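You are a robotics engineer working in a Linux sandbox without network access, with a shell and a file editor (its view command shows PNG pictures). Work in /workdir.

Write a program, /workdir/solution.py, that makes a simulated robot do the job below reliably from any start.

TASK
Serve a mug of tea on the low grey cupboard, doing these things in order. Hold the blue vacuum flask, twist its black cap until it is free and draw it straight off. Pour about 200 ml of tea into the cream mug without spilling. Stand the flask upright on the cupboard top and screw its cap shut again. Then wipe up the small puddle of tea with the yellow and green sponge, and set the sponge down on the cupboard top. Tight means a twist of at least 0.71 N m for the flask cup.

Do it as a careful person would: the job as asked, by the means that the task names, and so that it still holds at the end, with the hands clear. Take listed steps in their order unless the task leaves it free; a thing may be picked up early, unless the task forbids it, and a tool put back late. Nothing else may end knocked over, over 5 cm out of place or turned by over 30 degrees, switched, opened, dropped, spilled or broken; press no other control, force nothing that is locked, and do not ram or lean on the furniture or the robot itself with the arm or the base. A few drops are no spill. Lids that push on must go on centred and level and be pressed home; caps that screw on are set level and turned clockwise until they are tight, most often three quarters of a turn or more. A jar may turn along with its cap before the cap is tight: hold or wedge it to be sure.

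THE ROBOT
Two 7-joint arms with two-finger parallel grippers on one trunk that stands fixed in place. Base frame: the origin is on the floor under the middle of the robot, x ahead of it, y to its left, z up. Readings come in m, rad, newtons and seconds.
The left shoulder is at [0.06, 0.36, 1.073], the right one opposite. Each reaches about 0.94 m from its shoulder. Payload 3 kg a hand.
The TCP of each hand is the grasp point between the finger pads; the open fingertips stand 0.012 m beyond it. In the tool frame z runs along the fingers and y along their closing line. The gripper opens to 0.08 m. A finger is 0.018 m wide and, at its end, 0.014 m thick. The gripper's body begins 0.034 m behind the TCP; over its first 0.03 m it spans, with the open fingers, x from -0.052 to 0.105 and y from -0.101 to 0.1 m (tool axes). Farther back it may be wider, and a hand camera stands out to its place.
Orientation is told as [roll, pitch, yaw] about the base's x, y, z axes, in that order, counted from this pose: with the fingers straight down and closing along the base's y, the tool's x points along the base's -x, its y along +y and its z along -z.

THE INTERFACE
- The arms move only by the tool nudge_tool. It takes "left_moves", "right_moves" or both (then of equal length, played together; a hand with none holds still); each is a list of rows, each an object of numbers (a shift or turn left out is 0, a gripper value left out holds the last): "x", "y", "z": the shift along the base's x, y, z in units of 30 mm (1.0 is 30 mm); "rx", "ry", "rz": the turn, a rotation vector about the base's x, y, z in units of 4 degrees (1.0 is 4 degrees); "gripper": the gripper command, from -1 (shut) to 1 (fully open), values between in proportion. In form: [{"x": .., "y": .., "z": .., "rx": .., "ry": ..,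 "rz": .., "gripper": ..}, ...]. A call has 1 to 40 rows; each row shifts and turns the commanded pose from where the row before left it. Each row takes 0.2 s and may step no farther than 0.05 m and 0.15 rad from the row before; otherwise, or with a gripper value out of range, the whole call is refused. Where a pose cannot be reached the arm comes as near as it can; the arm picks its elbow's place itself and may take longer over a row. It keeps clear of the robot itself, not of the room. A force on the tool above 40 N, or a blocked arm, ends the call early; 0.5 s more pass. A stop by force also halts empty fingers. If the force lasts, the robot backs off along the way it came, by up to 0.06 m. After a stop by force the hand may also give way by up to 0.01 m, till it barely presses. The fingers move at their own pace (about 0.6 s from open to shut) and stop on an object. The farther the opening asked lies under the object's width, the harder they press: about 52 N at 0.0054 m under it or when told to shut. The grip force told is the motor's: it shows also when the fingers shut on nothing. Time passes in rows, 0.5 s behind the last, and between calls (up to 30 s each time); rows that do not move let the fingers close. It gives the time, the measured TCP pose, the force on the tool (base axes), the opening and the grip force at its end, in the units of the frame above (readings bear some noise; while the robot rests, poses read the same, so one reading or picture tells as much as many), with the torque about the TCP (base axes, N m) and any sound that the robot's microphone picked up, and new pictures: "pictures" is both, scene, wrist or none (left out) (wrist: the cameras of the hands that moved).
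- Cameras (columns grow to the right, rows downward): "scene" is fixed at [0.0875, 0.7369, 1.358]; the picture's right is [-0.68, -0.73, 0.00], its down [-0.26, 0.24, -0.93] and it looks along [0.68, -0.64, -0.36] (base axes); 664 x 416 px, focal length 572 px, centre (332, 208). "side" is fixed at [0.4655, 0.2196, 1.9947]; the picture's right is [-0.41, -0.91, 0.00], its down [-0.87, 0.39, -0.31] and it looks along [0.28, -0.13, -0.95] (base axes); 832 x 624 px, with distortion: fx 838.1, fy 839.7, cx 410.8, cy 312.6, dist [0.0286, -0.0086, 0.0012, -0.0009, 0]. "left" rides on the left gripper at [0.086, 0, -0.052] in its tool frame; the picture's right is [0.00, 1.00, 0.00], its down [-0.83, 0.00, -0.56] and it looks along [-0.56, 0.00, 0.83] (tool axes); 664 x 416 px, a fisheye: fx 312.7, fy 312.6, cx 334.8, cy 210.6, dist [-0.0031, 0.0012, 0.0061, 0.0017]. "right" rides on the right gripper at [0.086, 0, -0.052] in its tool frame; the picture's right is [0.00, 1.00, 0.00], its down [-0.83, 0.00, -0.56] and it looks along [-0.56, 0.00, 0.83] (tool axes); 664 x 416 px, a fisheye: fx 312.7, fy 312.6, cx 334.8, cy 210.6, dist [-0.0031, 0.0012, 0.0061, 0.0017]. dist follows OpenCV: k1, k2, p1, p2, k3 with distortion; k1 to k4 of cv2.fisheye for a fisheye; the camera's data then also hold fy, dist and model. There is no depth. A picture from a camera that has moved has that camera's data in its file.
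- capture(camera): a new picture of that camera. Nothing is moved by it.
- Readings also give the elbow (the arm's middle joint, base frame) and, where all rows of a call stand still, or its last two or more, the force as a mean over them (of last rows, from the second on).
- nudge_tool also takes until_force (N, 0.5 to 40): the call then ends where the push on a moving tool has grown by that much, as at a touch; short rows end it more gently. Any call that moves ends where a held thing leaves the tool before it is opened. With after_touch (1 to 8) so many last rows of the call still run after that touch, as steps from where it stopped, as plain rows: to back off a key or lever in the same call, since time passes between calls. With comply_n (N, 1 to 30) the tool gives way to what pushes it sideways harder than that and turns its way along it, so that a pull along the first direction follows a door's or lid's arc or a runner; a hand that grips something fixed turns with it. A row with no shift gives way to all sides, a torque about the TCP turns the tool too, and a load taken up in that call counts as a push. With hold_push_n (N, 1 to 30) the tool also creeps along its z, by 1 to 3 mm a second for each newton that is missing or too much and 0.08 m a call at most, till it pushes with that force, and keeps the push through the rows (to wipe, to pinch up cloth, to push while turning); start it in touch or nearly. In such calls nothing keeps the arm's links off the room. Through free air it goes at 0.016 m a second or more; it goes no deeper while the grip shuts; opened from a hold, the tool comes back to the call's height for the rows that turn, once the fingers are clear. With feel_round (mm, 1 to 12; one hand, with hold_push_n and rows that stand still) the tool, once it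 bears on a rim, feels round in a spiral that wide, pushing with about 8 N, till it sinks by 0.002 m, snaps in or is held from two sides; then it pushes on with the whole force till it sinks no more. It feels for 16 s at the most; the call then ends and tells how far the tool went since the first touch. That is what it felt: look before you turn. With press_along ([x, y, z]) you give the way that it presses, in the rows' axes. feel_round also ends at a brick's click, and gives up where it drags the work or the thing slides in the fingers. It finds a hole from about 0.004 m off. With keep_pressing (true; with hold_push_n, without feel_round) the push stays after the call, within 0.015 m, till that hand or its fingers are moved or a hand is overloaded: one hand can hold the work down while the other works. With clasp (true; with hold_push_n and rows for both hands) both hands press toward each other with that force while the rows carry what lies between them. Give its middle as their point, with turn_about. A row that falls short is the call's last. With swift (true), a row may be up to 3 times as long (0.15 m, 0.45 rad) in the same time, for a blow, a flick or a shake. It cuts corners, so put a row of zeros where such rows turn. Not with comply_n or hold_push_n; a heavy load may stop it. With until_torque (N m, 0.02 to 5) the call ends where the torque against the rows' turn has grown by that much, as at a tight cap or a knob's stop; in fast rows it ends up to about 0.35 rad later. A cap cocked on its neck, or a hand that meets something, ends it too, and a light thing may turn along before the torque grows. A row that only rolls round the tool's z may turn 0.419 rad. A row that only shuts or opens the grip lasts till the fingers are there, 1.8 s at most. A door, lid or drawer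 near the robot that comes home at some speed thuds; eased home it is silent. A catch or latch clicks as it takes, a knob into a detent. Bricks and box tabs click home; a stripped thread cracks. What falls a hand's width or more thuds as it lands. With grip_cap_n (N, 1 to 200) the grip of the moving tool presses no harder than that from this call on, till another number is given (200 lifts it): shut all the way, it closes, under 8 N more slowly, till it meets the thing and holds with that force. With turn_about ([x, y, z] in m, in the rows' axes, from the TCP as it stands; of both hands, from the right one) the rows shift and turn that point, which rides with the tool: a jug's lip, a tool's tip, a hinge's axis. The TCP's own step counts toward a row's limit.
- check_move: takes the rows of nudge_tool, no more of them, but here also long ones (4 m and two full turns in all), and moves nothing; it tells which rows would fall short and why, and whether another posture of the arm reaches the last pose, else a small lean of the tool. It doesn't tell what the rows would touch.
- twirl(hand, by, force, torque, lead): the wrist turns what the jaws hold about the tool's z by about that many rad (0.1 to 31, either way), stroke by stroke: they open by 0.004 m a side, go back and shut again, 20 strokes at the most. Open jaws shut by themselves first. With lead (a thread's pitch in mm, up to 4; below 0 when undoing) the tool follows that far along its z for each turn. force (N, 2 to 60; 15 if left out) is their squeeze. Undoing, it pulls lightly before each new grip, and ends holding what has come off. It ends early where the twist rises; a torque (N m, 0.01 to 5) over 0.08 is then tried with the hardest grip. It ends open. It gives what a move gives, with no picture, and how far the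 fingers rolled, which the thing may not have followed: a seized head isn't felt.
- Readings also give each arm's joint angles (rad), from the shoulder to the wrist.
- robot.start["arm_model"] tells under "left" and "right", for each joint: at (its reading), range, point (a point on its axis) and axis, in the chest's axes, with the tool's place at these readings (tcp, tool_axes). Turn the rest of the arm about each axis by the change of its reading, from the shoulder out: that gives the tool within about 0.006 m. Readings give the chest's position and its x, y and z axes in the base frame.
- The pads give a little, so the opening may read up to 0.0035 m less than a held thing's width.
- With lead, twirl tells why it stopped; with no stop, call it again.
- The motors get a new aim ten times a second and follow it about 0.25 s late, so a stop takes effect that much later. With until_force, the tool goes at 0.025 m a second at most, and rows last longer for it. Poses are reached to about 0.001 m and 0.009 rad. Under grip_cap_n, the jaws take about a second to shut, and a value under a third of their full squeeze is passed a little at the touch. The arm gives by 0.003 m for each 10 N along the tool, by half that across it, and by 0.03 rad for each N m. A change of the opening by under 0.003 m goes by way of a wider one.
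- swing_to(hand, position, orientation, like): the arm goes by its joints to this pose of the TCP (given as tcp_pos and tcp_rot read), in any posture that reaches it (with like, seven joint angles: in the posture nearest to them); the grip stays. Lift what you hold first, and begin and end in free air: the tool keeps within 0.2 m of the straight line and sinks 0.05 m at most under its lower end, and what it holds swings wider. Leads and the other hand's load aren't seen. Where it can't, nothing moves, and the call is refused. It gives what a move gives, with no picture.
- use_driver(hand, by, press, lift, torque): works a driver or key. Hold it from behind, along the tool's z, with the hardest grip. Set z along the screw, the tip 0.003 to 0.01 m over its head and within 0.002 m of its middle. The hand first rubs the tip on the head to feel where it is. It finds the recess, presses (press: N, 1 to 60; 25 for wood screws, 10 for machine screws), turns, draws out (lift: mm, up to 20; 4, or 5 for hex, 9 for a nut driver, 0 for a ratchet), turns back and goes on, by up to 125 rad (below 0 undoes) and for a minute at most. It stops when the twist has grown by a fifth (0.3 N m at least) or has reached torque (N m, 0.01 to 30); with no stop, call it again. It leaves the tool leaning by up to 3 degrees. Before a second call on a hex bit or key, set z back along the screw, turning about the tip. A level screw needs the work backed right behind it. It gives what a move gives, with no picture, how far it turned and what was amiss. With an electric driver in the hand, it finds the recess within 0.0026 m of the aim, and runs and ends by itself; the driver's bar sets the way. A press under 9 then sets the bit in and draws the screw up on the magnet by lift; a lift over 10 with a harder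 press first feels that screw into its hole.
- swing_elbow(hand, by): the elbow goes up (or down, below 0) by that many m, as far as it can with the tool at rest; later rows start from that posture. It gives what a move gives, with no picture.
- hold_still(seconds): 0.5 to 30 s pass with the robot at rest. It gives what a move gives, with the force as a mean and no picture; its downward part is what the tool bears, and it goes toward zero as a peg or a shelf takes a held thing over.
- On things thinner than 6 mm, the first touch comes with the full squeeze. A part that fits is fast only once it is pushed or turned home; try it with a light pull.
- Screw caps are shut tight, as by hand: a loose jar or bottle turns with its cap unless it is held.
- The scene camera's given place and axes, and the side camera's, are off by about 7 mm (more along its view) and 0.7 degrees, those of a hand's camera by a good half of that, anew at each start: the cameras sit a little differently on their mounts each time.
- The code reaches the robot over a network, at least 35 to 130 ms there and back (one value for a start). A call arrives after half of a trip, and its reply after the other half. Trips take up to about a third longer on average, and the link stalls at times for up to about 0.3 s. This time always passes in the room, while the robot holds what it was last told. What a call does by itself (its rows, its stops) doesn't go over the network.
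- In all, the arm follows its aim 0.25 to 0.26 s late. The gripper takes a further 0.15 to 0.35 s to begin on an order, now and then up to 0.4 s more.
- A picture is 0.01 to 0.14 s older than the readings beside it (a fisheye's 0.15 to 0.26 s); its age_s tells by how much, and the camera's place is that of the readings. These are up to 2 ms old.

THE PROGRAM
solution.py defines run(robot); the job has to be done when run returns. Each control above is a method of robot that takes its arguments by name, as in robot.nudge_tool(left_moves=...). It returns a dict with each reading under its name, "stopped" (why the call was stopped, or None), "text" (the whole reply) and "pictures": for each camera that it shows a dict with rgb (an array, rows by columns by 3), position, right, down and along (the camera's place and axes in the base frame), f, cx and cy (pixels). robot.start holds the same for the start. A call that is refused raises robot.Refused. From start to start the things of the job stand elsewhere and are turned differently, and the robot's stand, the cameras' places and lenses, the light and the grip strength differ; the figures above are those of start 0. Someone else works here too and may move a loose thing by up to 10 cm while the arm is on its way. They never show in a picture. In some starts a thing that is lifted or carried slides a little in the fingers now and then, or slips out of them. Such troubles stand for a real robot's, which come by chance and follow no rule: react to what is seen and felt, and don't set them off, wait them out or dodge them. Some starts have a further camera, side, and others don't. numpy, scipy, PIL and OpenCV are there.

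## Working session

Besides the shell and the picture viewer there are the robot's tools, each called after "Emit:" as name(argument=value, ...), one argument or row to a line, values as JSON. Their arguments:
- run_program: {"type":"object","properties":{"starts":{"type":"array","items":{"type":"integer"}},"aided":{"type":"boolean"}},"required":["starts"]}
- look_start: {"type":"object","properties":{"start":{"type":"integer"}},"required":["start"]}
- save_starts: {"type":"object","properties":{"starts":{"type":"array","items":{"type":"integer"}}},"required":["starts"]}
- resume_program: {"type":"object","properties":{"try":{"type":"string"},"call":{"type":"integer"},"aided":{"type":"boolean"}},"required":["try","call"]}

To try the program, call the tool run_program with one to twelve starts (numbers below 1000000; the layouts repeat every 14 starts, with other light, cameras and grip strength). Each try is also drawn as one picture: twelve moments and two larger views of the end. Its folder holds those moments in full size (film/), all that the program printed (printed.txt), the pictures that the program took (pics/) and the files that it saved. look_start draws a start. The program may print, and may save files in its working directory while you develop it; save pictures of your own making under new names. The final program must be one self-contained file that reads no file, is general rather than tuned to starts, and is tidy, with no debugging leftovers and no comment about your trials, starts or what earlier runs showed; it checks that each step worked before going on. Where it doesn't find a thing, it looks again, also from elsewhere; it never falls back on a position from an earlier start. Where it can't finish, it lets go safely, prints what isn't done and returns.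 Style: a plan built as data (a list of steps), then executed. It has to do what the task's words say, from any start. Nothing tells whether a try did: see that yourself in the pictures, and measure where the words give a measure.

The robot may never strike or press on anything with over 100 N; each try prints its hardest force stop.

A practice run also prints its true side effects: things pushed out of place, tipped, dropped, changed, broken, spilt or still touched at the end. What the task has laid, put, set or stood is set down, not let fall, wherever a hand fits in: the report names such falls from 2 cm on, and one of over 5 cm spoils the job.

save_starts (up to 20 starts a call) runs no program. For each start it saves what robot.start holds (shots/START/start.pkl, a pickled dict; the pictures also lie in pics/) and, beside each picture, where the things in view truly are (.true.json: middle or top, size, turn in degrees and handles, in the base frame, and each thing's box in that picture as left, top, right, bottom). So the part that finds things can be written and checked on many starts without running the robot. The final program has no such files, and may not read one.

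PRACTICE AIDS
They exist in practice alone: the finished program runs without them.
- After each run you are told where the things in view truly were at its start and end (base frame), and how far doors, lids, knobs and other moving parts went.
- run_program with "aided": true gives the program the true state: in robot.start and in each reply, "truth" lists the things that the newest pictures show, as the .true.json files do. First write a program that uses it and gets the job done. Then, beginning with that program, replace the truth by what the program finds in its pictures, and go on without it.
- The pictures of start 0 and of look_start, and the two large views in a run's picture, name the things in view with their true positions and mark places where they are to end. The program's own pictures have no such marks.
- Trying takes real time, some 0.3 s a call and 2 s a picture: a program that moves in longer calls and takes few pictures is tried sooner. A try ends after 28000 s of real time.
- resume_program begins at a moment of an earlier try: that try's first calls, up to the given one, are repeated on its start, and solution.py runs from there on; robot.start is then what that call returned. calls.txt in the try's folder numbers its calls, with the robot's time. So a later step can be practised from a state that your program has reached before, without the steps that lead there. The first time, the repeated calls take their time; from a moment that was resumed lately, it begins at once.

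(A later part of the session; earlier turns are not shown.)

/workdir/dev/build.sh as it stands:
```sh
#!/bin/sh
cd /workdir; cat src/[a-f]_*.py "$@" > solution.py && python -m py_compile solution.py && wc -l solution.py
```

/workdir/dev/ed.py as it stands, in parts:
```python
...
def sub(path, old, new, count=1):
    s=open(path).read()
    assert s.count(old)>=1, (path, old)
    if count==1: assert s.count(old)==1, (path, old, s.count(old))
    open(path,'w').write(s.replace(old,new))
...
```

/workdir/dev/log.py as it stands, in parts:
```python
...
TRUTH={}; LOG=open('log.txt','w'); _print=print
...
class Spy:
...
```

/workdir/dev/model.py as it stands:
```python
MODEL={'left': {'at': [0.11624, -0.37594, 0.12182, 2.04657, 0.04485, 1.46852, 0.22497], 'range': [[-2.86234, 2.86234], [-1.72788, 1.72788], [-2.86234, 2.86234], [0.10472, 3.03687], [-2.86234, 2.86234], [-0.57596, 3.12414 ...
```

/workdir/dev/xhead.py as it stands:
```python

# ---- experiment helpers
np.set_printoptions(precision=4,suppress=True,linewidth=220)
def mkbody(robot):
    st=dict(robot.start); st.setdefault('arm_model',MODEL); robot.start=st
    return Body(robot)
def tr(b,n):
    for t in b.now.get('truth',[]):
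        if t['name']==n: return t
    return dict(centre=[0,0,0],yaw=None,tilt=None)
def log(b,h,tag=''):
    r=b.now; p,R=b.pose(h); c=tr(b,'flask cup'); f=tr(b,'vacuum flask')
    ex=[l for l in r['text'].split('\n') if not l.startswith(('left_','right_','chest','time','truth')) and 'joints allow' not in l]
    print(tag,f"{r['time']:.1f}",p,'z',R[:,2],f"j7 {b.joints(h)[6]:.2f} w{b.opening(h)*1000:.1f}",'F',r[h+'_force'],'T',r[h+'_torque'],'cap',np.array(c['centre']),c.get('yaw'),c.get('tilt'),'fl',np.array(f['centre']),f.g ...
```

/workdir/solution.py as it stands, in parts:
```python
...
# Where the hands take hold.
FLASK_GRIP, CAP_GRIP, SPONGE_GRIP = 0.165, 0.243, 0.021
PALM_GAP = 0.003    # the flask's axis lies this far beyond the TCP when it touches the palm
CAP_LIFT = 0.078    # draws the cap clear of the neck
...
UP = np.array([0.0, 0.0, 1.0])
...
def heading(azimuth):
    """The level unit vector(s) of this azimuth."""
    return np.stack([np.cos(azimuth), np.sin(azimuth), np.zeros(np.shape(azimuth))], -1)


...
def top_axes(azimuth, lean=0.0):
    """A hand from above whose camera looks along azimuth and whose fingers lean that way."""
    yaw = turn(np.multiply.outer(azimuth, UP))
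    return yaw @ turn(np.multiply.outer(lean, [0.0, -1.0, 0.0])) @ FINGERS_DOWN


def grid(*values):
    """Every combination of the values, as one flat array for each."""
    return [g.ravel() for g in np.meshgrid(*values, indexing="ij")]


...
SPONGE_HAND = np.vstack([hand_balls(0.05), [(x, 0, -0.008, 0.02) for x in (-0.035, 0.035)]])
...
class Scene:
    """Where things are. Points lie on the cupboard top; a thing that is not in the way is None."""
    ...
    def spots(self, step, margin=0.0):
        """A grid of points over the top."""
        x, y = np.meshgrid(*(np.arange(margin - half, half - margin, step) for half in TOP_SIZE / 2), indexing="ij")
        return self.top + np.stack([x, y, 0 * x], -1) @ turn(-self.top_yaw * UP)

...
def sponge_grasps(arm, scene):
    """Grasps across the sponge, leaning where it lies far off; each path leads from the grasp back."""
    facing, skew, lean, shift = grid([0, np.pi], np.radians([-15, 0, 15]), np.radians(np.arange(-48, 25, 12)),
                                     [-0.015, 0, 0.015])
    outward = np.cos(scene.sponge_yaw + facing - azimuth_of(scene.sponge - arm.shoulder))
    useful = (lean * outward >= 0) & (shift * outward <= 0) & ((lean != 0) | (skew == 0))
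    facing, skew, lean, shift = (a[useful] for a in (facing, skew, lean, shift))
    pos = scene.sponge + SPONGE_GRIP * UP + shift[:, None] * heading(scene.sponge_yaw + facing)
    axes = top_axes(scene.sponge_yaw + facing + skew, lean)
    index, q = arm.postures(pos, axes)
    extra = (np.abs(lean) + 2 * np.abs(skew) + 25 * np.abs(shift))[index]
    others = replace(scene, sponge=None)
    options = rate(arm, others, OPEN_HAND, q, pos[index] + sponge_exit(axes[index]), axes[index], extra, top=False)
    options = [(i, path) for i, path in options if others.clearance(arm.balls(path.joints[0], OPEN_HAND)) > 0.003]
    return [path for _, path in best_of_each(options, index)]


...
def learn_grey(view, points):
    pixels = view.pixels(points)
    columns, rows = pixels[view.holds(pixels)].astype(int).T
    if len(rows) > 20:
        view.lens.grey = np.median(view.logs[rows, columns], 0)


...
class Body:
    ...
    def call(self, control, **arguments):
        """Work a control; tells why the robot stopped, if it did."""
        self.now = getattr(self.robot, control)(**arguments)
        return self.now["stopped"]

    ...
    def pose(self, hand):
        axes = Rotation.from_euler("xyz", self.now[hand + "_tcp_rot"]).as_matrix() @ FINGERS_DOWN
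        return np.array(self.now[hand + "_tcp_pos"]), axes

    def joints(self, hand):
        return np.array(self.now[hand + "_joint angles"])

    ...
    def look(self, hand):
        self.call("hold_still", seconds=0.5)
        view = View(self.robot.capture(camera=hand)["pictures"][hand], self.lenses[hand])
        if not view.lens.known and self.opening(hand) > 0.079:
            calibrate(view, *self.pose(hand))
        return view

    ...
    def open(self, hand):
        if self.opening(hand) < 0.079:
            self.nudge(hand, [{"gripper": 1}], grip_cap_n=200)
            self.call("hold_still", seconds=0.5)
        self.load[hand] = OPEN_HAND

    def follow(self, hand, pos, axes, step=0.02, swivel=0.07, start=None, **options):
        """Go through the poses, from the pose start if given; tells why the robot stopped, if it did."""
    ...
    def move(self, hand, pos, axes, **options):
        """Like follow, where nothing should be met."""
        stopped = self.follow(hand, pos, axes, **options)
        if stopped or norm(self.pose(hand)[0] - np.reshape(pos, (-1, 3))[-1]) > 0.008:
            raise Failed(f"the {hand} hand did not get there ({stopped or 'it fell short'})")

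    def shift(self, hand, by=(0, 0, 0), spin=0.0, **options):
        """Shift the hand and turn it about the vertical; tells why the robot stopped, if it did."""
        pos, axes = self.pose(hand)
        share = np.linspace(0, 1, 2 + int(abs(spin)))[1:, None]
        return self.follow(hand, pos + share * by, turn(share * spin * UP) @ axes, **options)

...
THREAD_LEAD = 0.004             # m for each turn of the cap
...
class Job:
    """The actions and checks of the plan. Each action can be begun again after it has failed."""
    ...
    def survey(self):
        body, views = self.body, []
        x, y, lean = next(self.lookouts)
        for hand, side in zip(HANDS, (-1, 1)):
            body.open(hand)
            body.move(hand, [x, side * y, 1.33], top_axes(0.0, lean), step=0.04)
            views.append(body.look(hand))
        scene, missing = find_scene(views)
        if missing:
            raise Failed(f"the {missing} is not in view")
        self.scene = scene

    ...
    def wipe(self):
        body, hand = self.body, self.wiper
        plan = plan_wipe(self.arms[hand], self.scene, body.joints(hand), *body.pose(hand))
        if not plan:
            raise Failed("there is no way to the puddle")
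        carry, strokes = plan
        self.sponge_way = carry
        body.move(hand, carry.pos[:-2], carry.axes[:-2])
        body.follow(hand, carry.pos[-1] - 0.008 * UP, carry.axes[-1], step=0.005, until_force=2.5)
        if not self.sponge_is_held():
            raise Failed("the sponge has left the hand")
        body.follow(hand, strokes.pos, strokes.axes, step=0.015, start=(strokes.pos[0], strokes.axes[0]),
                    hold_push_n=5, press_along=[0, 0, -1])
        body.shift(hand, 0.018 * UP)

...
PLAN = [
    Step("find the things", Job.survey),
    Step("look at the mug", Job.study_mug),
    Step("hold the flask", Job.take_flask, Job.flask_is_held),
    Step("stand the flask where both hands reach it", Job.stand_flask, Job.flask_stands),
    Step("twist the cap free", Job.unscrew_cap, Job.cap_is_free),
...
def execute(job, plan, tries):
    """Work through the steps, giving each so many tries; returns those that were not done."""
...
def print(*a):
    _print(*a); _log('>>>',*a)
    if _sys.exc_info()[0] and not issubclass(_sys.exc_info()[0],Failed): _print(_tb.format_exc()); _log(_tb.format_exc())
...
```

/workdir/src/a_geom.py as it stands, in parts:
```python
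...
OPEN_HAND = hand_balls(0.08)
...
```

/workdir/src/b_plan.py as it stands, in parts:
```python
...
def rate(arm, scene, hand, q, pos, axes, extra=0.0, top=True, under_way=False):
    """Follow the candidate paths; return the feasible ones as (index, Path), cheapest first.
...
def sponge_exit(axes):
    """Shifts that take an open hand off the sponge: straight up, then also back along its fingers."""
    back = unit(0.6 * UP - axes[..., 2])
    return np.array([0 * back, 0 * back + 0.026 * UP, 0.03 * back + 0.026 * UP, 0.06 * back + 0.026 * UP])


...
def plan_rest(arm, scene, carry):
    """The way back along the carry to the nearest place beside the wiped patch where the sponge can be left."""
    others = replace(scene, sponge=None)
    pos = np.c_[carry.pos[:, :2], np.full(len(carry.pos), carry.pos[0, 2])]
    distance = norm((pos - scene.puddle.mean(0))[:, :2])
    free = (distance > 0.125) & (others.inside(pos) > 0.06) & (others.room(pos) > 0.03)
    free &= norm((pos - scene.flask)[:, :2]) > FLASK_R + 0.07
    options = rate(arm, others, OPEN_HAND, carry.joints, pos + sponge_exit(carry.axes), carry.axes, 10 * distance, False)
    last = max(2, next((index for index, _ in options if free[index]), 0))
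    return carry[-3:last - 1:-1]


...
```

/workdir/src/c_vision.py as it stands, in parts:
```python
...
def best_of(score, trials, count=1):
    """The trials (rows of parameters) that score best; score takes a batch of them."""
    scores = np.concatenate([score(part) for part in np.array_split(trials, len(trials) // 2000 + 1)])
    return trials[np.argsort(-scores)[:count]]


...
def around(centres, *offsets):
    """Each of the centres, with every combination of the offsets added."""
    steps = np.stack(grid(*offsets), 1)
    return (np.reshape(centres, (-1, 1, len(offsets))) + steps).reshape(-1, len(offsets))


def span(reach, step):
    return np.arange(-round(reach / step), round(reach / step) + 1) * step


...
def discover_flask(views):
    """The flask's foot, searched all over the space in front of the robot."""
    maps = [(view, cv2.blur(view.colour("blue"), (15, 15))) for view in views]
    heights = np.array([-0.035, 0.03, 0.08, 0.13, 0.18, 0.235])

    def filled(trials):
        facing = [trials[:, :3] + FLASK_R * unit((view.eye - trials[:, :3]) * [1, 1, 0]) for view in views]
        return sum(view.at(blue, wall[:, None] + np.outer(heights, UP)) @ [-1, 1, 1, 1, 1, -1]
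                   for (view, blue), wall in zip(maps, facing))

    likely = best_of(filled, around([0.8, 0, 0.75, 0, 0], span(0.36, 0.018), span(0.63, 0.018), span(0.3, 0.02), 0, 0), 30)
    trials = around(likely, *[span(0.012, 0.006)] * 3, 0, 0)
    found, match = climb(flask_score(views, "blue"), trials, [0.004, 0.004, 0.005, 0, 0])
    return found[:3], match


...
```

View /workdir/runs/017_start5/film.png

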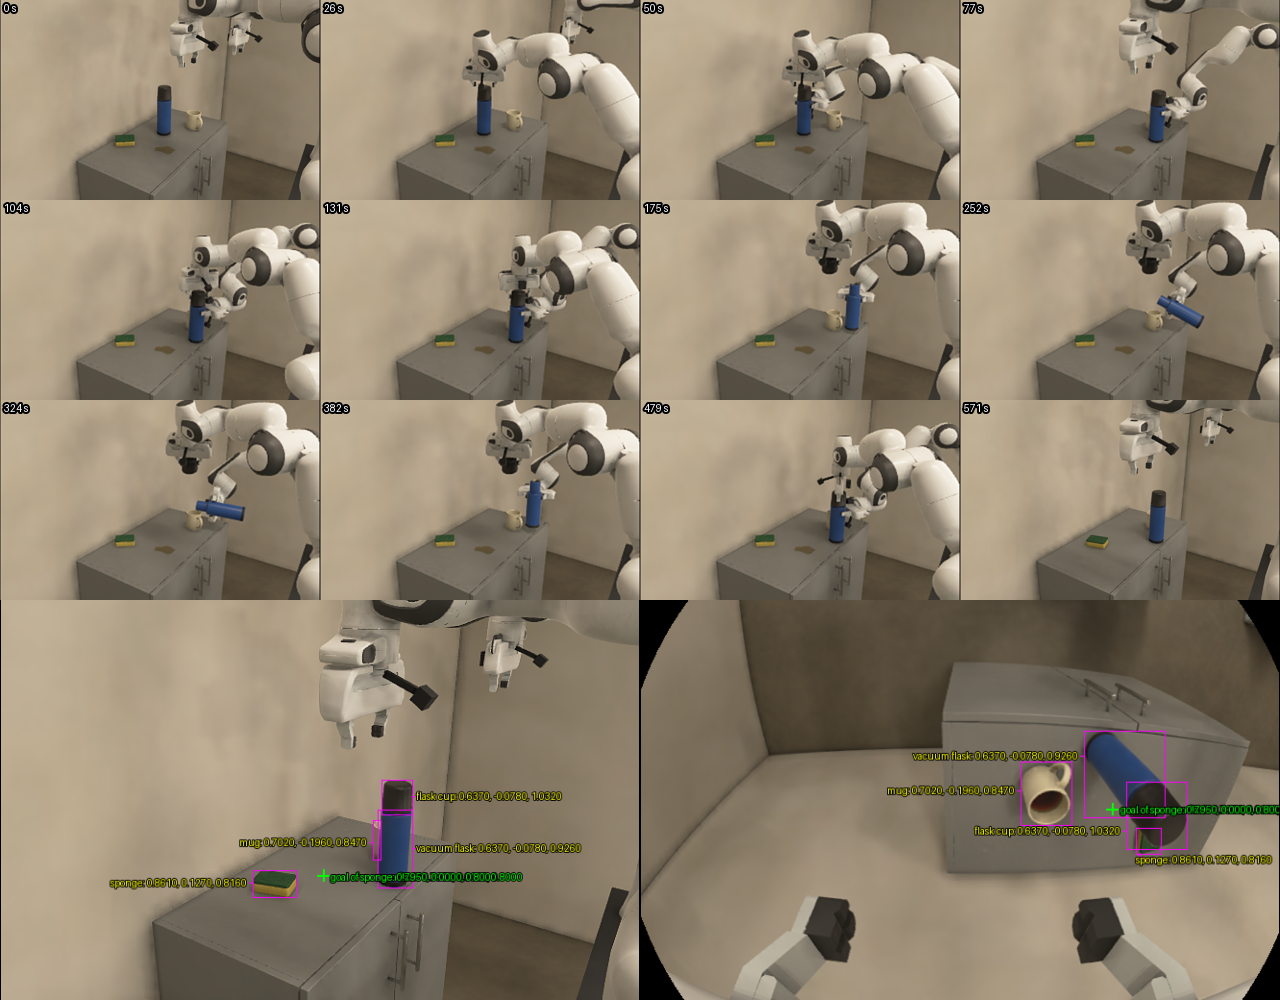

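```bash
cd /workdir; cat > dev/x21.py <<'EOF'
def run(robot):
    b=mkbody(robot); h='left'
    log(b,h,'start'); print(b.joints(h)); p,R=b.pose(h); print(R, 'lean',np.degrees(np.arccos(-R[2,2])))
    balls=b.arms[h].balls(b.joints(h),SPONGE_HAND); low=balls[:,2]-balls[:,3]
    for i in np.argsort(low)[:8]: print(i,balls[i],low[i])
    print(b.now['text'])
    for c in ('scene','left'):
        cv2.imwrite(c+'_x.png',cv2.resize(robot.capture(camera=c)['pictures'][c]['rgb'][...,::-1],None,fx=2,fy=2))
EOF
cat src/[a-f]_*.py dev/model.py dev/xhead.py dev/x21.py > solution.py
```

```text
(no output)
```

Emit:
resume_program(
  try="017_start5",
  call=222,
  aided=true,
)

```text
start 5: the program ran to its end; ended at 546 s after 2 calls; force stops 1, the hardest at 40 N; side effects: sponge is still touched; picture: runs/018_start5/film.png
truly, at the start (base frame, m): vacuum flask middle [0.821, -0.056, 0.926], turned -50.0 degrees; mug middle [0.702, -0.196, 0.847], turned 153.0 degrees; low cupboard top top [0.795, 0.0, 0.8], turned -90.0 degrees; sponge middle [0.919, 0.152, 0.816]; flask cup middle [0.821, -0.056, 1.032], turned -50.0 degrees
truly, at the end (base frame, m): vacuum flask middle [0.637, -0.078, 0.926], turned -82.0 degrees; mug middle [0.702, -0.196, 0.847], turned 153.0 degrees; low cupboard top top [0.795, 0.0, 0.8], turned -90.0 degrees; sponge middle [0.715, 0.085, 0.816]; flask cup middle [0.637, -0.078, 1.032], turned -86.0 degrees; left low cupboard door middle [0.584, 0.199, 0.441], turned to 0.0 degrees (shut 0.0, open 108.0)
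truly, parts that move: left low cupboard door turns from 0 (shut) to 108 (open) degrees: 0 at the start, 0 to 0 on the way, 0 at the end
start 546.0 [0.7024 0.0984 0.816 ] z [ 0.3718 -0.4497 -0.8121] j7 -3.10 w36.4 F [0.2, 1.6, 2.2] T [-0.02, -0.03, -0.02] cap [ 0.637 -0.078  1.032] -86.0 0 fl [ 0.637 -0.078  0.926] -82.0 0 stops so far: 1, the hardest at 40 N stopped in row 30 (left hand): the force on the tool passed its limit at 40 N (the readings are from
[-0.377  0.96   0.674  1.864 -0.993  0.056 -3.098]
[[ 0.5165 -0.7714  0.3718]
 [-0.6268 -0.6364 -0.4497]
 [ 0.5835 -0.0008 -0.8121]] lean 35.69531051133
31 [0.6811 0.124  0.8015 0.02  ] 0.7815317951001832
25 [0.6787 0.0767 0.813  0.01  ] 0.80299996222037
19 [0.7279 0.1175 0.813  0.01  ] 0.8030139480966364
26 [0.6681 0.0801 0.826  0.012 ] 0.8139962364162427
20 [0.7266 0.1286 0.826  0.012 ] 0.8140128446443092
14 [0.6601 0.1493 0.8456 0.025 ] 0.8206278233870403
32 [0.7173 0.0802 0.8424 0.02  ] 0.8223537951030107
27 [0.6602 0.0849 0.8382 0.012 ] 0.8261808171143297
time: 546.0
left_tcp_pos: [0.7024, 0.0984, 0.816]
left_tcp_rot: [-0.001, 0.623, 2.26]
left_force: [0.2, 1.6, 2.2]
left_torque: [-0.02, -0.03, -0.02]
left_grip_width: 0.0364
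left_grip_force: 8.8
left_joint angles: [-0.377, 0.96, 0.674, 1.864, -0.993, 0.056, -3.098]
left_elbow: [0.3566, 0.4215, 1.1983]
right_tcp_pos: [0.4995, -0.36, 1.2814]
right_tcp_rot: [0.002, -0.003, 0.003]
right_force: [0.1, 0.2, -0.5]
right_torque: [0.0, -0.01, -0.02]
right_grip_width: 0.0802
right_grip_force: 0.0
right_joint angles: [0.002, -0.353, -0.002, 1.902, 0.002, 1.587, -0.003]
right_elbow: [0.0267, -0.3593, 1.4012]
left joints allow a turn about the tool's z of: [0.698, -6.283]
chest position: [-0.0001, 0.0001, 1.0728]
chest axes: [[1.0, 0.0, 0.0], [0.0, 1.0, 0.0], [0.0, 0.0, 1.0]]
stops so far: 1, the hardest at 40 N
stopped in row 30 (left hand): the force on the tool passed its limit at 40 N (the readings are from after the stop); the commanded pose is now the measured one
```

View /workdir/runs/018_start5/scene_x.png

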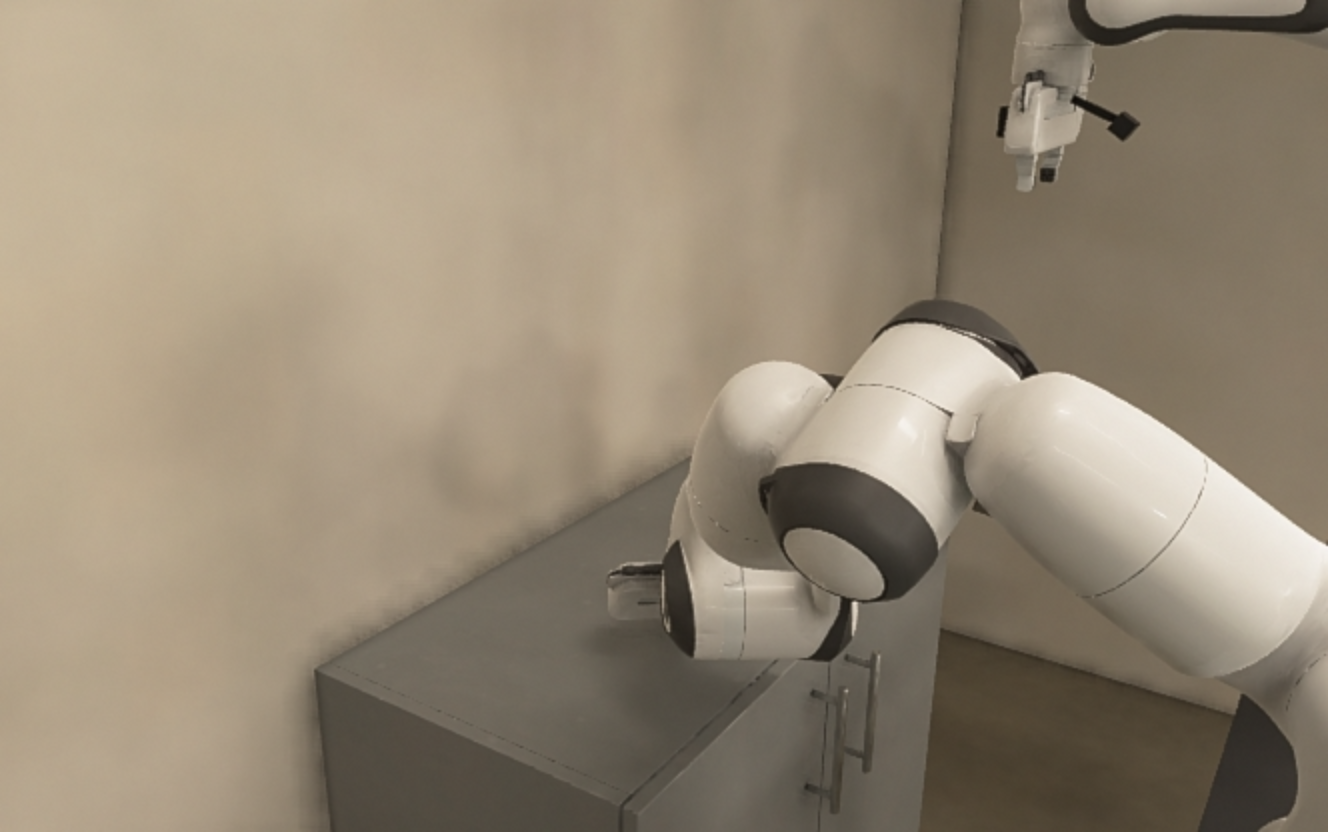

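```bash
cd /workdir; sed -n '/== let go of the flask/,/== wipe/p' runs/017_start5/log.txt | cut -c1-150; cat dev/x20.py; cat dev/ed.py
```

```text
== let go of the flask
196 496s release_flas nudge r [ 0.636 -0.079  0.966] j-2.8 w80.0 F[ 0.09 -0.27 -0.24] Tz0.01
198 499s release_flas nudge r [ 0.603 -0.137  0.966] j-2.8 w80.0 F[-0.1  0.1  0.7] Tz0.01
    refine_flask [ 0.637 -0.076  0.8  ] err [0 2 0] 0.62
== look at the puddle
201 502s go swing r [ 0.563 -0.205  0.966] j-2.8 w80.0 F[ 0.   0.6 -0.5] Tz0.0
202 504s go swing r [ 0.521 -0.197  1.111] j-1.4 w80.0 F[ 0.4  0.2 -0.2] Tz0.01
203 507s go swing r [ 0.5   -0.36   1.282] j-0.0 w80.0 F[-0.1  0.5  0. ] Tz0.03
204 509s take_viewpoi swing l [0.638 0.249 1.157] j0.0 w79.8 F[-0.9 -0.2  0.5] Tz-0.02
205 510s take_viewpoi swing l [0.696 0.098 0.999] j0.1 w79.8 F[ 1.2 -0.7  0.2] Tz-0.01
    find_puddle 571 [0.718 0.091 0.8  ] 0.1s
== look for the sponge
208 513s take_viewpoi swing l [0.841 0.166 0.987] j0.1 w79.8 F[-0.8  0.5  0.2] Tz-0.01
    find_sponge [0.915 0.152 0.8  ] err [-4  0  0] 0.70 0.88
== take the sponge
211 517s go swing l [0.866 0.159 0.938] j-1.0 w79.8 F[ 0.3  0.4 -0.6] Tz0.04
212 519s go swing l [0.882 0.132 0.902] j-2.0 w79.8 F[ 0.7  0.3 -0.7] Tz0.01
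    find_sponge [0.918 0.151 0.8  ] err [-1 -1  0] 0.70 0.55
215 523s take_sponge nudge l [0.904 0.141 0.849] j-2.1 w79.8 F[0.7 0.2 0.1] Tz0.01
216 525s straddle_spo nudge l [0.903 0.144 0.819] j-2.1 w79.8 F[ 0.2 -0.9  0. ] Tz0.0
218 530s take_sponge nudge l [0.903 0.143 0.819] j-2.1 w41.9 F[-0.18  0.    0.03] Tz-0.02 sponge@[14 -2 13] tNone
== wipe the puddle
def run(robot):
    b=mkbody(robot); h='right'
    p0,R=b.pose(h); p0=p0.copy()
    b.shift(h,0.006*UP,step=0.003); log(b,h,'lift')
    for step in (0.02,0.003):
        for thr in (3,4,5,6):
            res=[]
            for goal in ([0,0,0.018],[-0.03,0,0.018],[0,0,0.018],[0,0,0.007]):
                s=b.follow(h,p0+goal,R,step=step,until_force=thr)
                res.append((s or 'ok')[:14]+str(b.now[h+'_force']))
                if s:
                    if thr==4: print(b.now['text'][-600:] if 0 else s)
                    b.follow(h,p0+goal,R,step=0.004)
            print(step,thr,res); log(b,h)
A='/workdir/src/a_geom.py'; B='/workdir/src/b_plan.py'; C='/workdir/src/c_vision.py'; D='/workdir/src/d_body.py'; E='/workdir/src/e_job.py'; F='/workdir/src/f_run.py'
def sub(path, old, new, count=1):
    s=open(path).read()
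    assert s.count(old)>=1, (path, old)
    if count==1: assert s.count(old)==1, (path, old, s.count(old))
    open(path,'w').write(s.replace(old,new))
def between(path, a, b, new):
    s=open(path).read(); i=s.index(a); j=s.index(b,i)
    open(path,'w').write(s[:i]+new+s[j:])
```

```bash
cd /workdir/dev; python - <<'EOF'
from ed import *
sub(A,"FLASK_GRIP, CAP_GRIP, SPONGE_GRIP = 0.165, 0.243, 0.021\n","FLASK_GRIP, CAP_GRIP = 0.165, 0.243\nSPONGE_GRIP = 0.011  # the height of the fingertips, which must stay off the top when the sponge is pressed\n")
sub(A,'''def grid(*values):''','''def tip_drop(axes):
    """How far under the TCP the lowest edge of the fingertips lies, for a hand from above."""
    return 0.012 * np.abs(axes[..., 2, 2]) + 0.009 * np.abs(axes[..., 2, 0])


def grid(*values):''')
sub(B,'''    pos = scene.sponge + SPONGE_GRIP * UP + shift[:, None] * heading(scene.sponge_yaw + facing)
    axes = top_axes(scene.sponge_yaw + facing + skew, lean)
''','''    axes = top_axes(scene.sponge_yaw + facing + skew, lean)
    pos = scene.sponge + np.outer(SPONGE_GRIP + tip_drop(axes), UP) + shift[:, None] * heading(scene.sponge_yaw + facing)
''')
sub(E,'''        body.follow(hand, strokes.pos, strokes.axes, step=0.015, start=(strokes.pos[0], strokes.axes[0]),
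                    hold_push_n=5, press_along=[0, 0, -1])
''','''        for lane in (strokes[:3], strokes[2:6], strokes[5:]):
            stopped = body.follow(hand, lane.pos, lane.axes, step=0.012, start=(lane.pos[0], lane.axes[0]),
                                  hold_push_n=4, press_along=[0, 0, -1], until_force=12)
            pos, axes = body.pose(hand)
            if stopped or pos[2] - tip_drop(axes) < self.scene.top[2] + 0.003:
                break
''')
EOF
cat > x22.py <<'EOF'
_run0=run
def run(robot):
    st=dict(robot.start); st.setdefault('arm_model',MODEL); robot.start=st
    spy=Spy(robot); job=Job(spy); job.holder,job.capper='right','left'
    g=lambda n: np.r_[TRUTH[n]['centre'][:2],0.8]
    job.scene=Scene(np.array([0.795,0,0.8]),0.0,np.array([0.637,-0.078,0.8]),np.array([0.719,-0.205,0.8]),np.radians(153),np.array([0.919,0.152,0.8]),0.0,np.array([0.718,0.091,0.8])+np.zeros((300,3)))
    v=job.body.look('left'); learn_grey(v,job.scene.spots(0.02,0.02))
    i=[s.what for s in PLAN].index('look at the puddle')
    print([s.what for s in execute(job,PLAN[i:],3)])
EOF
cd ..; cat src/[a-f]_*.py dev/log.py dev/model.py dev/x22.py > solution.py
```

```text
(no output)
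```

Emit:
resume_program(
  try="017_start5",
  call=205,
  aided=true,
)

```text
start 5: the program ran to its end; ended at 595 s after 38 calls; force stops 0; side effects: none; picture: runs/019_start5/film.png
truly, at the start (base frame, m): vacuum flask middle [0.821, -0.056, 0.926], turned -50.0 degrees; mug middle [0.702, -0.196, 0.847], turned 153.0 degrees; low cupboard top top [0.795, 0.0, 0.8], turned -90.0 degrees; sponge middle [0.919, 0.152, 0.816]; flask cup middle [0.821, -0.056, 1.032], turned -50.0 degrees
truly, at the end (base frame, m): vacuum flask middle [0.637, -0.078, 0.926], turned -82.0 degrees; mug middle [0.702, -0.196, 0.847], turned 153.0 degrees; low cupboard top top [0.795, 0.0, 0.8], turned -90.0 degrees; sponge middle [0.861, 0.127, 0.816]; flask cup middle [0.637, -0.078, 1.032], turned -86.0 degrees
truly, parts that move: left low cupboard door turns from 0 (shut) to 108 (open) degrees: 0 at the start, 0 to 0 on the way, 0 at the end
[]
```

```bash
cd /workdir; cut -c1-220 runs/019_start5/log.txt
```

```text
== look at the puddle
3 512s take_viewpoi swing l [0.696 0.099 0.999] j0.1 w80.0 F[ 0.6  0.5 -0.1] Tz-0.01
    find_puddle 567 [0.719 0.091 0.8  ] 0.1s
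== look for the sponge
6 515s take_viewpoi swing l [0.849 0.168 0.988] j0.1 w80.0 F[ 0.4 -0.5 -0.9] Tz0.0
    find_sponge [0.916 0.152 0.8  ] err [-3  0  0] 0.69 0.83
== take the sponge
9 519s go swing l [0.87  0.159 0.941] j-1.0 w80.0 F[0.1 0.6 0.2] Tz-0.01
10 521s go swing l [0.883 0.132 0.908] j-2.0 w80.0 F[-0.8 -0.1  0.7] Tz0.01
    find_sponge [0.919 0.156 0.8  ] err [0 4 0] 0.70 0.58
13 525s take_sponge nudge l [0.905 0.141 0.853] j-2.1 w80.0 F[-0.4  0.3  0.9] Tz0.02
14 527s straddle_spo nudge l [0.905 0.144 0.825] j-2.1 w80.0 F[0.7 0.2 0.6] Tz0.03
16 533s take_sponge nudge l [0.905 0.144 0.825] j-2.0 w39.4 F[0.03 0.18 1.11] Tz-0.01 sponge@[ 8 -2 16] tNone
== wipe the puddle
18 540s wipe nudge l [0.667 0.068 0.844] j-3.0 w35.0 F[-0.8 -0.4 -0.1] Tz-0.01 sponge@[ 5 -2 21] tNone
19 542s wipe nudge l [0.668 0.07  0.83 ] j-3.0 w35.3 F[-0.8 -0.1  0.5] Tz-0.01 sponge@[ 6 -2 20] tNone stopped in row 5 (left hand): the force on the tool changed by as much
20 547s wipe nudge l [0.725 0.149 0.825] j-3.3 w35.4 F[-1.3 -1.6  3.4] Tz-0.02 sponge@[ 8 -1 16] tNone
21 556s wipe nudge l [0.733 0.141 0.824] j-3.3 w35.4 F[-1.9 -1.   4.5] Tz0.03 sponge@[ 9 -1 16] tNone
22 569s wipe nudge l [0.689 0.057 0.824] j-3.0 w35.4 F[1.3 2.  4.1] Tz0.02 sponge@[ 9 -3 15] tNone
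23 570s wipe nudge l [0.688 0.056 0.84 ] j-3.0 w35.1 F[ 0.6  0.3 -1. ] Tz-0.02 sponge@[ 6 -2 20] tNone
== set the sponge down
24 575s lay_sponge_d nudge l [0.845 0.124 0.845] j-2.1 w35.1 F[-0.7  0.9 -0.7] Tz0.03 sponge@[ 5 -2 21] tNone
25 577s release_spon nudge l [0.845 0.123 0.83 ] j-2.1 w35.3 F[0.  0.5 1.9] Tz0.03 sponge@[ 6 -3 19] tNone stopped in row 7 (left hand): the force on the tool changed by as much
26 578s release_spon nudge l [0.845 0.123 0.829] j-2.1 w80.3 F[0.05 0.02 0.56] Tz0.0
28 581s release_spon nudge l [0.823 0.122 0.91 ] j-2.1 w80.3 F[ 0.8 -0.9 -1.1] Tz-0.02
== see that the sponge lies on the top
29 584s take_viewpoi swing l [0.84  0.142 0.955] j-1.0 w80.3 F[ 0.1  0.  -0.8] Tz0.01
30 586s take_viewpoi swing l [0.823 0.13  0.999] j0.0 w80.3 F[ 0.3  0.1 -0.4] Tz-0.01
    find_sponge [0.859 0.128 0.8  ] err [-2  1  0] 0.29 0.73
== leave the top dry
33 588s take_viewpoi swing l [0.767 0.11  1.003] j0.1 w80.3 F[-0.6 -0.9 -0.6] Tz0.0
34 590s take_viewpoi swing l [0.697 0.1   0.999] j0.1 w80.3 F[-0.3 -1.1  0.2] Tz-0.02
    find_puddle 0  0.1s
== draw the hands back
37 593s go swing l [0.639 0.249 1.158] j0.0 w80.3 F[-0.6 -0.6  0.1] Tz-0.03
38 595s go swing l [0.501 0.36  1.28 ] j0.0 w80.3 F[ 0.9 -0.4  0.2] Tz-0.02
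>>> []
```

```bash
cd /workdir; ls runs | tail -4; grep -n "SPONGE_GRIP\|tip_drop" src/*.py; cd dev; python - <<'EOF'
from ed import *
sub(A,"SPONGE_GRIP = 0.011  #","SPONGE_GRIP = 0.01  #")
sub(E,'''        body.open(hand)
        pos, axes = body.pose(hand)
        body.move(hand, np.r_[pos[:2], self.scene.top[2] + CAP_GRIP + THREAD_LEAD], axes, step=0.005, until_force=4)
        body.call("twirl"''','''        body.open(hand)
        pos, axes = body.pose(hand)
        body.move(hand, np.r_[pos[:2], self.scene.top[2] + CAP_GRIP + THREAD_LEAD], axes, step=0.005, until_force=4)
        body.call("twirl"''')
EOF
cd ..; dev/build.sh; python - <<'EOF'
import ast,re
src=open('/workdir/solution.py').read(); t=ast.parse(src)
names=set()
for n in ast.walk(t):
    if isinstance(n,(ast.FunctionDef,ast.ClassDef)): names.add(n.name)
for n in t.body:
    if isinstance(n,ast.Assign):
        for x in ast.walk(n.targets[0]):
            if isinstance(x,ast.Name): names.add(x.id)
    if isinstance(n,(ast.Import,ast.ImportFrom)):
        for a in n.names: names.add(a.asname or a.name)
print('unused',[n for n in names if len(re.findall(r'\b'+n+r'\b',src))<2])
print('long',[(i+1,len(l)) for i,l in enumerate(src.split('\n')) if len(l)>120])
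EOF
dev/build.sh dev/log.py
```

```text
017_start7
017_start9
018_start5
019_start5
src/a_geom.py:27:SPONGE_GRIP = 0.011  # the height of the fingertips, which must stay off the top when the sponge is pressed
src/a_geom.py:91:def tip_drop(axes):
src/b_plan.py:262:    pos = scene.sponge + np.outer(SPONGE_GRIP + tip_drop(axes), UP) + shift[:, None] * heading(scene.sponge_yaw + facing)
src/e_job.py:478:            if stopped or pos[2] - tip_drop(axes) < self.scene.top[2] + 0.003:
1797 solution.py
unused ['__getitem__', 'run']
long [(583, 121), (633, 121), (939, 123)]
1873 solution.py
```

```bash
cd /workdir/dev; python - <<'EOF'
from ed import *
sub(B,'''    pos = scene.sponge + np.outer(SPONGE_GRIP + tip_drop(axes), UP) + shift[:, None] * heading(scene.sponge_yaw + facing)
''','''    pos = scene.sponge + shift[:, None] * heading(scene.sponge_yaw + facing)
    pos[:, 2] += SPONGE_GRIP + tip_drop(axes)
''')
sub(B,'''    options = rate(arm, others, OPEN_HAND, carry.joints, pos + sponge_exit(carry.axes), carry.axes, 10 * distance, False)
''','''    exits = pos + sponge_exit(carry.axes)
    options = rate(arm, others, OPEN_HAND, carry.joints, exits, carry.axes, 10 * distance, top=False)
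''')
sub(C,'''    likely = best_of(filled, around([0.8, 0, 0.75, 0, 0], span(0.36, 0.018), span(0.63, 0.018), span(0.3, 0.02), 0, 0), 30)
    trials = around(likely, *[span(0.012, 0.006)] * 3, 0, 0)
''','''    everywhere = around([0.8, 0, 0.75, 0, 0], span(0.36, 0.018), span(0.63, 0.018), span(0.3, 0.02), 0, 0)
    trials = around(best_of(filled, everywhere, 30), *[span(0.012, 0.006)] * 3, 0, 0)
''')
EOF
cd ..; dev/build.sh dev/log.py
```

```text
1875 solution.py
```

Emit:
run_program(
  starts=[206,208,209,211,218,213,224,226,221,229,233,228],
  aided=true,
)

```text
start 206: the program ran to its end; ended at 570 s after 247 calls; force stops 0; side effects: none; picture: runs/020_start206/film.png
truly, at the start (base frame, m): vacuum flask middle [0.656, -0.005, 0.926], turned 90.0 degrees; mug middle [0.815, -0.23, 0.847], turned -137.0 degrees; low cupboard top top [0.795, 0.05, 0.8], turned -90.0 degrees; sponge middle [0.883, 0.21, 0.816]; flask cup middle [0.656, -0.005, 1.032], turned 90.0 degrees
truly, at the end (base frame, m): vacuum flask middle [0.643, -0.054, 0.926], turned 89.0 degrees; mug middle [0.815, -0.23, 0.847], turned -137.0 degrees; low cupboard top top [0.795, 0.05, 0.8], turned -90.0 degrees; sponge middle [0.839, 0.198, 0.816]; flask cup middle [0.643, -0.054, 1.032], turned 90.0 degrees
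truly, parts that move: left low cupboard door turns from 0 (shut) to 108 (open) degrees: 0 at the start, 0 to 0 on the way, 0 at the end
could not bring the flask to the mug: the flask has slipped or met something
194 ml of tea are in the mug
done
END calls 247 sim 570s real 3523s

start 208: the program ran to its end; ended at 494 s after 217 calls; force stops 0; side effects: none; picture: runs/020_start208/film.png
truly, at the start (base frame, m): vacuum flask middle [0.656, 0.067, 0.926], turned 84.0 degrees; mug middle [0.783, 0.006, 0.847], turned 137.0 degrees; low cupboard top top [0.795, 0.1, 0.8], turned -90.0 degrees; sponge middle [0.701, 0.393, 0.816]; flask cup middle [0.656, 0.067, 1.032], turned 84.0 degrees
truly, at the end (base frame, m): vacuum flask middle [0.641, 0.002, 0.926], turned 90.0 degrees; mug middle [0.783, 0.006, 0.847], turned 137.0 degrees; low cupboard top top [0.795, 0.1, 0.8], turned -90.0 degrees; sponge middle [0.725, 0.321, 0.816]
truly, parts that move: left low cupboard door turns from 0 (shut) to 108 (open) degrees: 0 at the start, 0 to 0 on the way, 0 at the end
193 ml of tea are in the mug
done
END calls 217 sim 494s real 2548s

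start 209: the program ran to its end; ended at 574 s after 242 calls; force stops 0; side effects: none; picture: runs/020_start209/film.png
truly, at the start (base frame, m): vacuum flask middle [0.82, -0.175, 0.926], turned -33.0 degrees; mug middle [0.816, -0.29, 0.847], turned -172.0 degrees; low cupboard top top [0.795, 0.05, 0.8], turned -90.0 degrees; sponge middle [0.82, 0.057, 0.816]; flask cup middle [0.82, -0.175, 1.032], turned -33.0 degrees
truly, at the end (base frame, m): vacuum flask middle [0.658, -0.052, 0.926], turned -17.0 degrees; mug middle [0.816, -0.29, 0.847], turned -172.0 degrees; low cupboard top top [0.795, 0.05, 0.8], turned -90.0 degrees; sponge middle [0.82, 0.055, 0.816]; flask cup middle [0.658, -0.052, 1.032], turned -16.0 degrees
truly, parts that move: left low cupboard door turns from 0 (shut) to 108 (open) degrees: 0 at the start, 0 to 0 on the way, 0 at the end
211 ml of tea are in the mug
done
END calls 242 sim 574s real 3988s

start 211: the program ran to its end; ended at 561 s after 234 calls; force stops 0; side effects: none; picture: runs/020_start211/film.png
truly, at the start (base frame, m): vacuum flask middle [0.726, -0.107, 0.926], turned -136.0 degrees; mug middle [0.802, -0.349, 0.847], turned 151.0 degrees; low cupboard top top [0.795, 0.0, 0.8], turned -90.0 degrees; sponge middle [0.833, 0.214, 0.816]; flask cup middle [0.726, -0.107, 1.032], turned -136.0 degrees
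truly, at the end (base frame, m): vacuum flask middle [0.646, -0.104, 0.926], turned -116.0 degrees; mug middle [0.802, -0.349, 0.847], turned 151.0 degrees; low cupboard top top [0.795, 0.0, 0.8], turned -90.0 degrees; sponge middle [0.813, 0.177, 0.816]; flask cup middle [0.646, -0.104, 1.032], turned -117.0 degrees
truly, parts that move: left low cupboard door turns from 0 (shut) to 108 (open) degrees: 0 at the start, 0 to 0 on the way, 0 at the end
203 ml of tea are in the mug
done
END calls 234 sim 561s real 3433s

start 218: the program ran to its end; ended at 558 s after 245 calls; force stops 1, the hardest at 40 N; side effects: none; picture: runs/020_start218/film.png
truly, at the start (base frame, m): vacuum flask middle [0.83, -0.071, 0.926], turned -105.0 degrees; mug middle [0.638, -0.139, 0.847], turned 87.0 degrees; low cupboard top top [0.795, 0.1, 0.8], turned -90.0 degrees; sponge middle [0.925, 0.165, 0.816]; flask cup middle [0.83, -0.071, 1.032], turned -105.0 degrees
truly, at the end (base frame, m): vacuum flask middle [0.758, -0.126, 0.926], turned -126.0 degrees; mug middle [0.638, -0.139, 0.847], turned 88.0 degrees; low cupboard top top [0.795, 0.1, 0.8], turned -90.0 degrees; sponge middle [0.862, 0.188, 0.816]; flask cup middle [0.758, -0.126, 1.032], turned 153.0 degrees
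truly, parts that move: left low cupboard door turns from 0 (shut) to 108 (open) degrees: 0 at the start, 0 to 0 on the way, 0 at the end
196 ml of tea are in the mug
done
END calls 245 sim 558s real 3615s

start 213: the program ran to its end; ended at 573 s after 242 calls; force stops 0; side effects: sponge was laid on the spill, not wiped over it; picture: runs/020_start213/film.png
truly, at the start (base frame, m): vacuum flask middle [0.722, -0.004, 0.926], turned 50.0 degrees; mug middle [0.957, -0.1, 0.847], turned -76.0 degrees; low cupboard top top [0.795, 0.1, 0.8], turned -90.0 degrees; sponge middle [0.876, 0.096, 0.816]; flask cup middle [0.722, -0.004, 1.032], turned 50.0 degrees
truly, at the end (base frame, m): vacuum flask middle [0.669, 0.004, 0.926], turned 48.0 degrees; mug middle [0.957, -0.1, 0.847], turned -76.0 degrees; low cupboard top top [0.795, 0.1, 0.8], turned -90.0 degrees; sponge middle [0.876, 0.096, 0.816]
203 ml of tea are in the mug
could not take the sponge: the left arm was stopped (stopped (left hand): the arm was blocked (forearm on something outside); the commanded pose is now the measured one)
could not take the sponge: the left arm was stopped (stopped (left hand): the arm was blocked (forearm on something outside); the commanded pose is now the measured one)
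could not take the sponge: the left arm was stopped (stopped (left hand): the arm was blocked (forearm on something outside); the commanded pose is now the measured one)
could not take the sponge: the left arm was stopped (stopped (left hand): the arm was blocked (forearm on something outside); the commanded pose is now the measured one)
could not take the sponge: the left arm was stopped (stopped (left hand): the arm was blocked (forearm on something outside); the commanded pose is now the measured one)
not done: take the sponge; wipe the puddle; set the sponge down; see that the sponge lies on the top; leave the top dry; draw the hands back
END calls 242 sim 573s real 3139s

start 224: the program ran to its end; ended at 555 s after 232 calls; force stops 0; side effects: none; picture: runs/020_start224/film.png
truly, at the start (base frame, m): vacuum flask middle [0.82, -0.085, 0.926], turned 119.0 degrees; mug middle [0.688, -0.036, 0.847], turned 110.0 degrees; low cupboard top top [0.845, 0.05, 0.8], turned -90.0 degrees; sponge middle [0.827, 0.352, 0.816]; flask cup middle [0.82, -0.085, 1.032], turned 119.0 degrees
truly, at the end (base frame, m): vacuum flask middle [0.705, -0.255, 0.926], turned 128.0 degrees; mug middle [0.688, -0.036, 0.847], turned 110.0 degrees; low cupboard top top [0.845, 0.05, 0.8], turned -90.0 degrees; sponge middle [0.811, 0.269, 0.816]; flask cup middle [0.705, -0.255, 1.032], turned 27.0 degrees
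truly, parts that move: left low cupboard door turns from 0 (shut) to 108 (open) degrees: 0 at the start, 0 to 0 on the way, 0 at the end
211 ml of tea are in the mug
done
END calls 232 sim 555s real 3912s

start 226: the program ran to its end; ended at 588 s after 240 calls; force stops 0; side effects: none; picture: runs/020_start226/film.png
truly, at the start (base frame, m): vacuum flask middle [0.717, -0.272, 0.926], turned -36.0 degrees; mug middle [0.919, -0.192, 0.847], turned -80.0 degrees; low cupboard top top [0.795, 0.0, 0.8], turned -90.0 degrees; sponge middle [0.704, 0.322, 0.816]; flask cup middle [0.717, -0.272, 1.032], turned -36.0 degrees
truly, at the end (base frame, m): vacuum flask middle [0.661, -0.084, 0.926], turned -15.0 degrees; mug middle [0.919, -0.192, 0.847], turned -80.0 degrees; low cupboard top top [0.795, 0.0, 0.8], turned -90.0 degrees; sponge middle [0.717, 0.235, 0.816]; flask cup middle [0.661, -0.084, 1.032], turned -18.0 degrees
truly, parts that move: left low cupboard door turns from 0 (shut) to 108 (open) degrees: 0 at the start, 0 to 0 on the way, 0 at the end
219 ml of tea are in the mug
done
END calls 240 sim 588s real 3952s

start 221: the program ran to its end; ended at 515 s after 210 calls; force stops 0; side effects: none; picture: runs/020_start221/film.png
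truly, at the start (base frame, m): vacuum flask middle [0.73, -0.115, 0.926], turned -95.0 degrees; mug middle [0.836, -0.253, 0.847], turned -65.0 degrees; low cupboard top top [0.795, 0.05, 0.8], turned -90.0 degrees; sponge middle [0.664, 0.308, 0.816]; flask cup middle [0.73, -0.115, 1.032], turned -95.0 degrees
truly, at the end (base frame, m): vacuum flask middle [0.733, -0.112, 0.926], turned -90.0 degrees; mug middle [0.836, -0.253, 0.847], turned -65.0 degrees; low cupboard top top [0.795, 0.05, 0.8], turned -90.0 degrees; sponge middle [0.692, 0.273, 0.816]; flask cup middle [0.733, -0.112, 1.032], turned 172.0 degrees
truly, parts that move: left low cupboard door turns from 0 (shut) to 108 (open) degrees: 0 at the start, 0 to 0 on the way, 0 at the end
211 ml of tea are in the mug
done
END calls 210 sim 515s real 2961s

start 229: the program ran to its end; ended at 608 s after 266 calls; force stops 0; side effects: none; picture: runs/020_start229/film.png
truly, at the start (base frame, m): vacuum flask middle [0.821, -0.056, 0.926], turned -50.0 degrees; mug middle [0.702, -0.196, 0.847], turned 153.0 degrees; low cupboard top top [0.795, 0.0, 0.8], turned -90.0 degrees; sponge middle [0.919, 0.152, 0.816]; flask cup middle [0.821, -0.056, 1.032], turned -50.0 degrees
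truly, at the end (base frame, m): vacuum flask middle [0.632, -0.078, 0.926], turned -70.0 degrees; mug middle [0.702, -0.196, 0.847], turned 153.0 degrees; low cupboard top top [0.795, 0.0, 0.8], turned -90.0 degrees; sponge middle [0.862, 0.131, 0.816]; flask cup middle [0.632, -0.078, 1.032], turned -85.0 degrees
truly, parts that move: left low cupboard door turns from 0 (shut) to 108 (open) degrees: 0 at the start, 0 to 0 on the way, 0 at the end
could not stand the flask where both hands reach it: the flask has slipped or met something
could not stand the flask where both hands reach it: the flask has slipped or met something
228 ml of tea are in the mug
done
END calls 266 sim 608s real 3395s

start 233: the program ran to its end; ended at 569 s after 228 calls; force stops 0; side effects: none; picture: runs/020_start233/film.png
truly, at the start (base frame, m): vacuum flask middle [0.915, 0.038, 0.926], turned -87.0 degrees; mug middle [0.681, -0.111, 0.847], turned 126.0 degrees; low cupboard top top [0.795, 0.1, 0.8], turned -90.0 degrees; sponge middle [0.861, 0.215, 0.816]
truly, at the end (base frame, m): vacuum flask middle [0.723, 0.0, 0.926], turned -157.0 degrees; mug middle [0.681, -0.111, 0.847], turned 126.0 degrees; low cupboard top top [0.795, 0.1, 0.8], turned -90.0 degrees; sponge middle [0.847, 0.216, 0.816]
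truly, parts that move: left low cupboard door turns from 0 (shut) to 108 (open) degrees: 0 at the start, 0 to 0 on the way, 0 at the end
190 ml of tea are in the mug
done
END calls 228 sim 569s real 3275s

start 228: the program ran to its end; ended at 537 s after 230 calls; force stops 0; side effects: none; picture: runs/020_start228/film.png
truly, at the start (base frame, m): vacuum flask middle [0.765, -0.106, 0.926], turned 29.0 degrees; mug middle [0.951, -0.126, 0.847], turned 67.0 degrees; low cupboard top top [0.845, 0.1, 0.8], turned -90.0 degrees; sponge middle [0.747, 0.425, 0.816]; flask cup middle [0.765, -0.106, 1.032], turned 28.0 degrees
truly, at the end (base frame, m): vacuum flask middle [0.698, 0.0, 0.926], turned 39.0 degrees; mug middle [0.951, -0.126, 0.847], turned 67.0 degrees; low cupboard top top [0.845, 0.1, 0.8], turned -90.0 degrees; sponge middle [0.76, 0.336, 0.816]
truly, parts that move: left low cupboard door turns from 0 (shut) to 108 (open) degrees: 0 at the start, 0 to 0 on the way, 0 at the end
199 ml of tea are in the mug
done
END calls 230 sim 536s real 3224s
```

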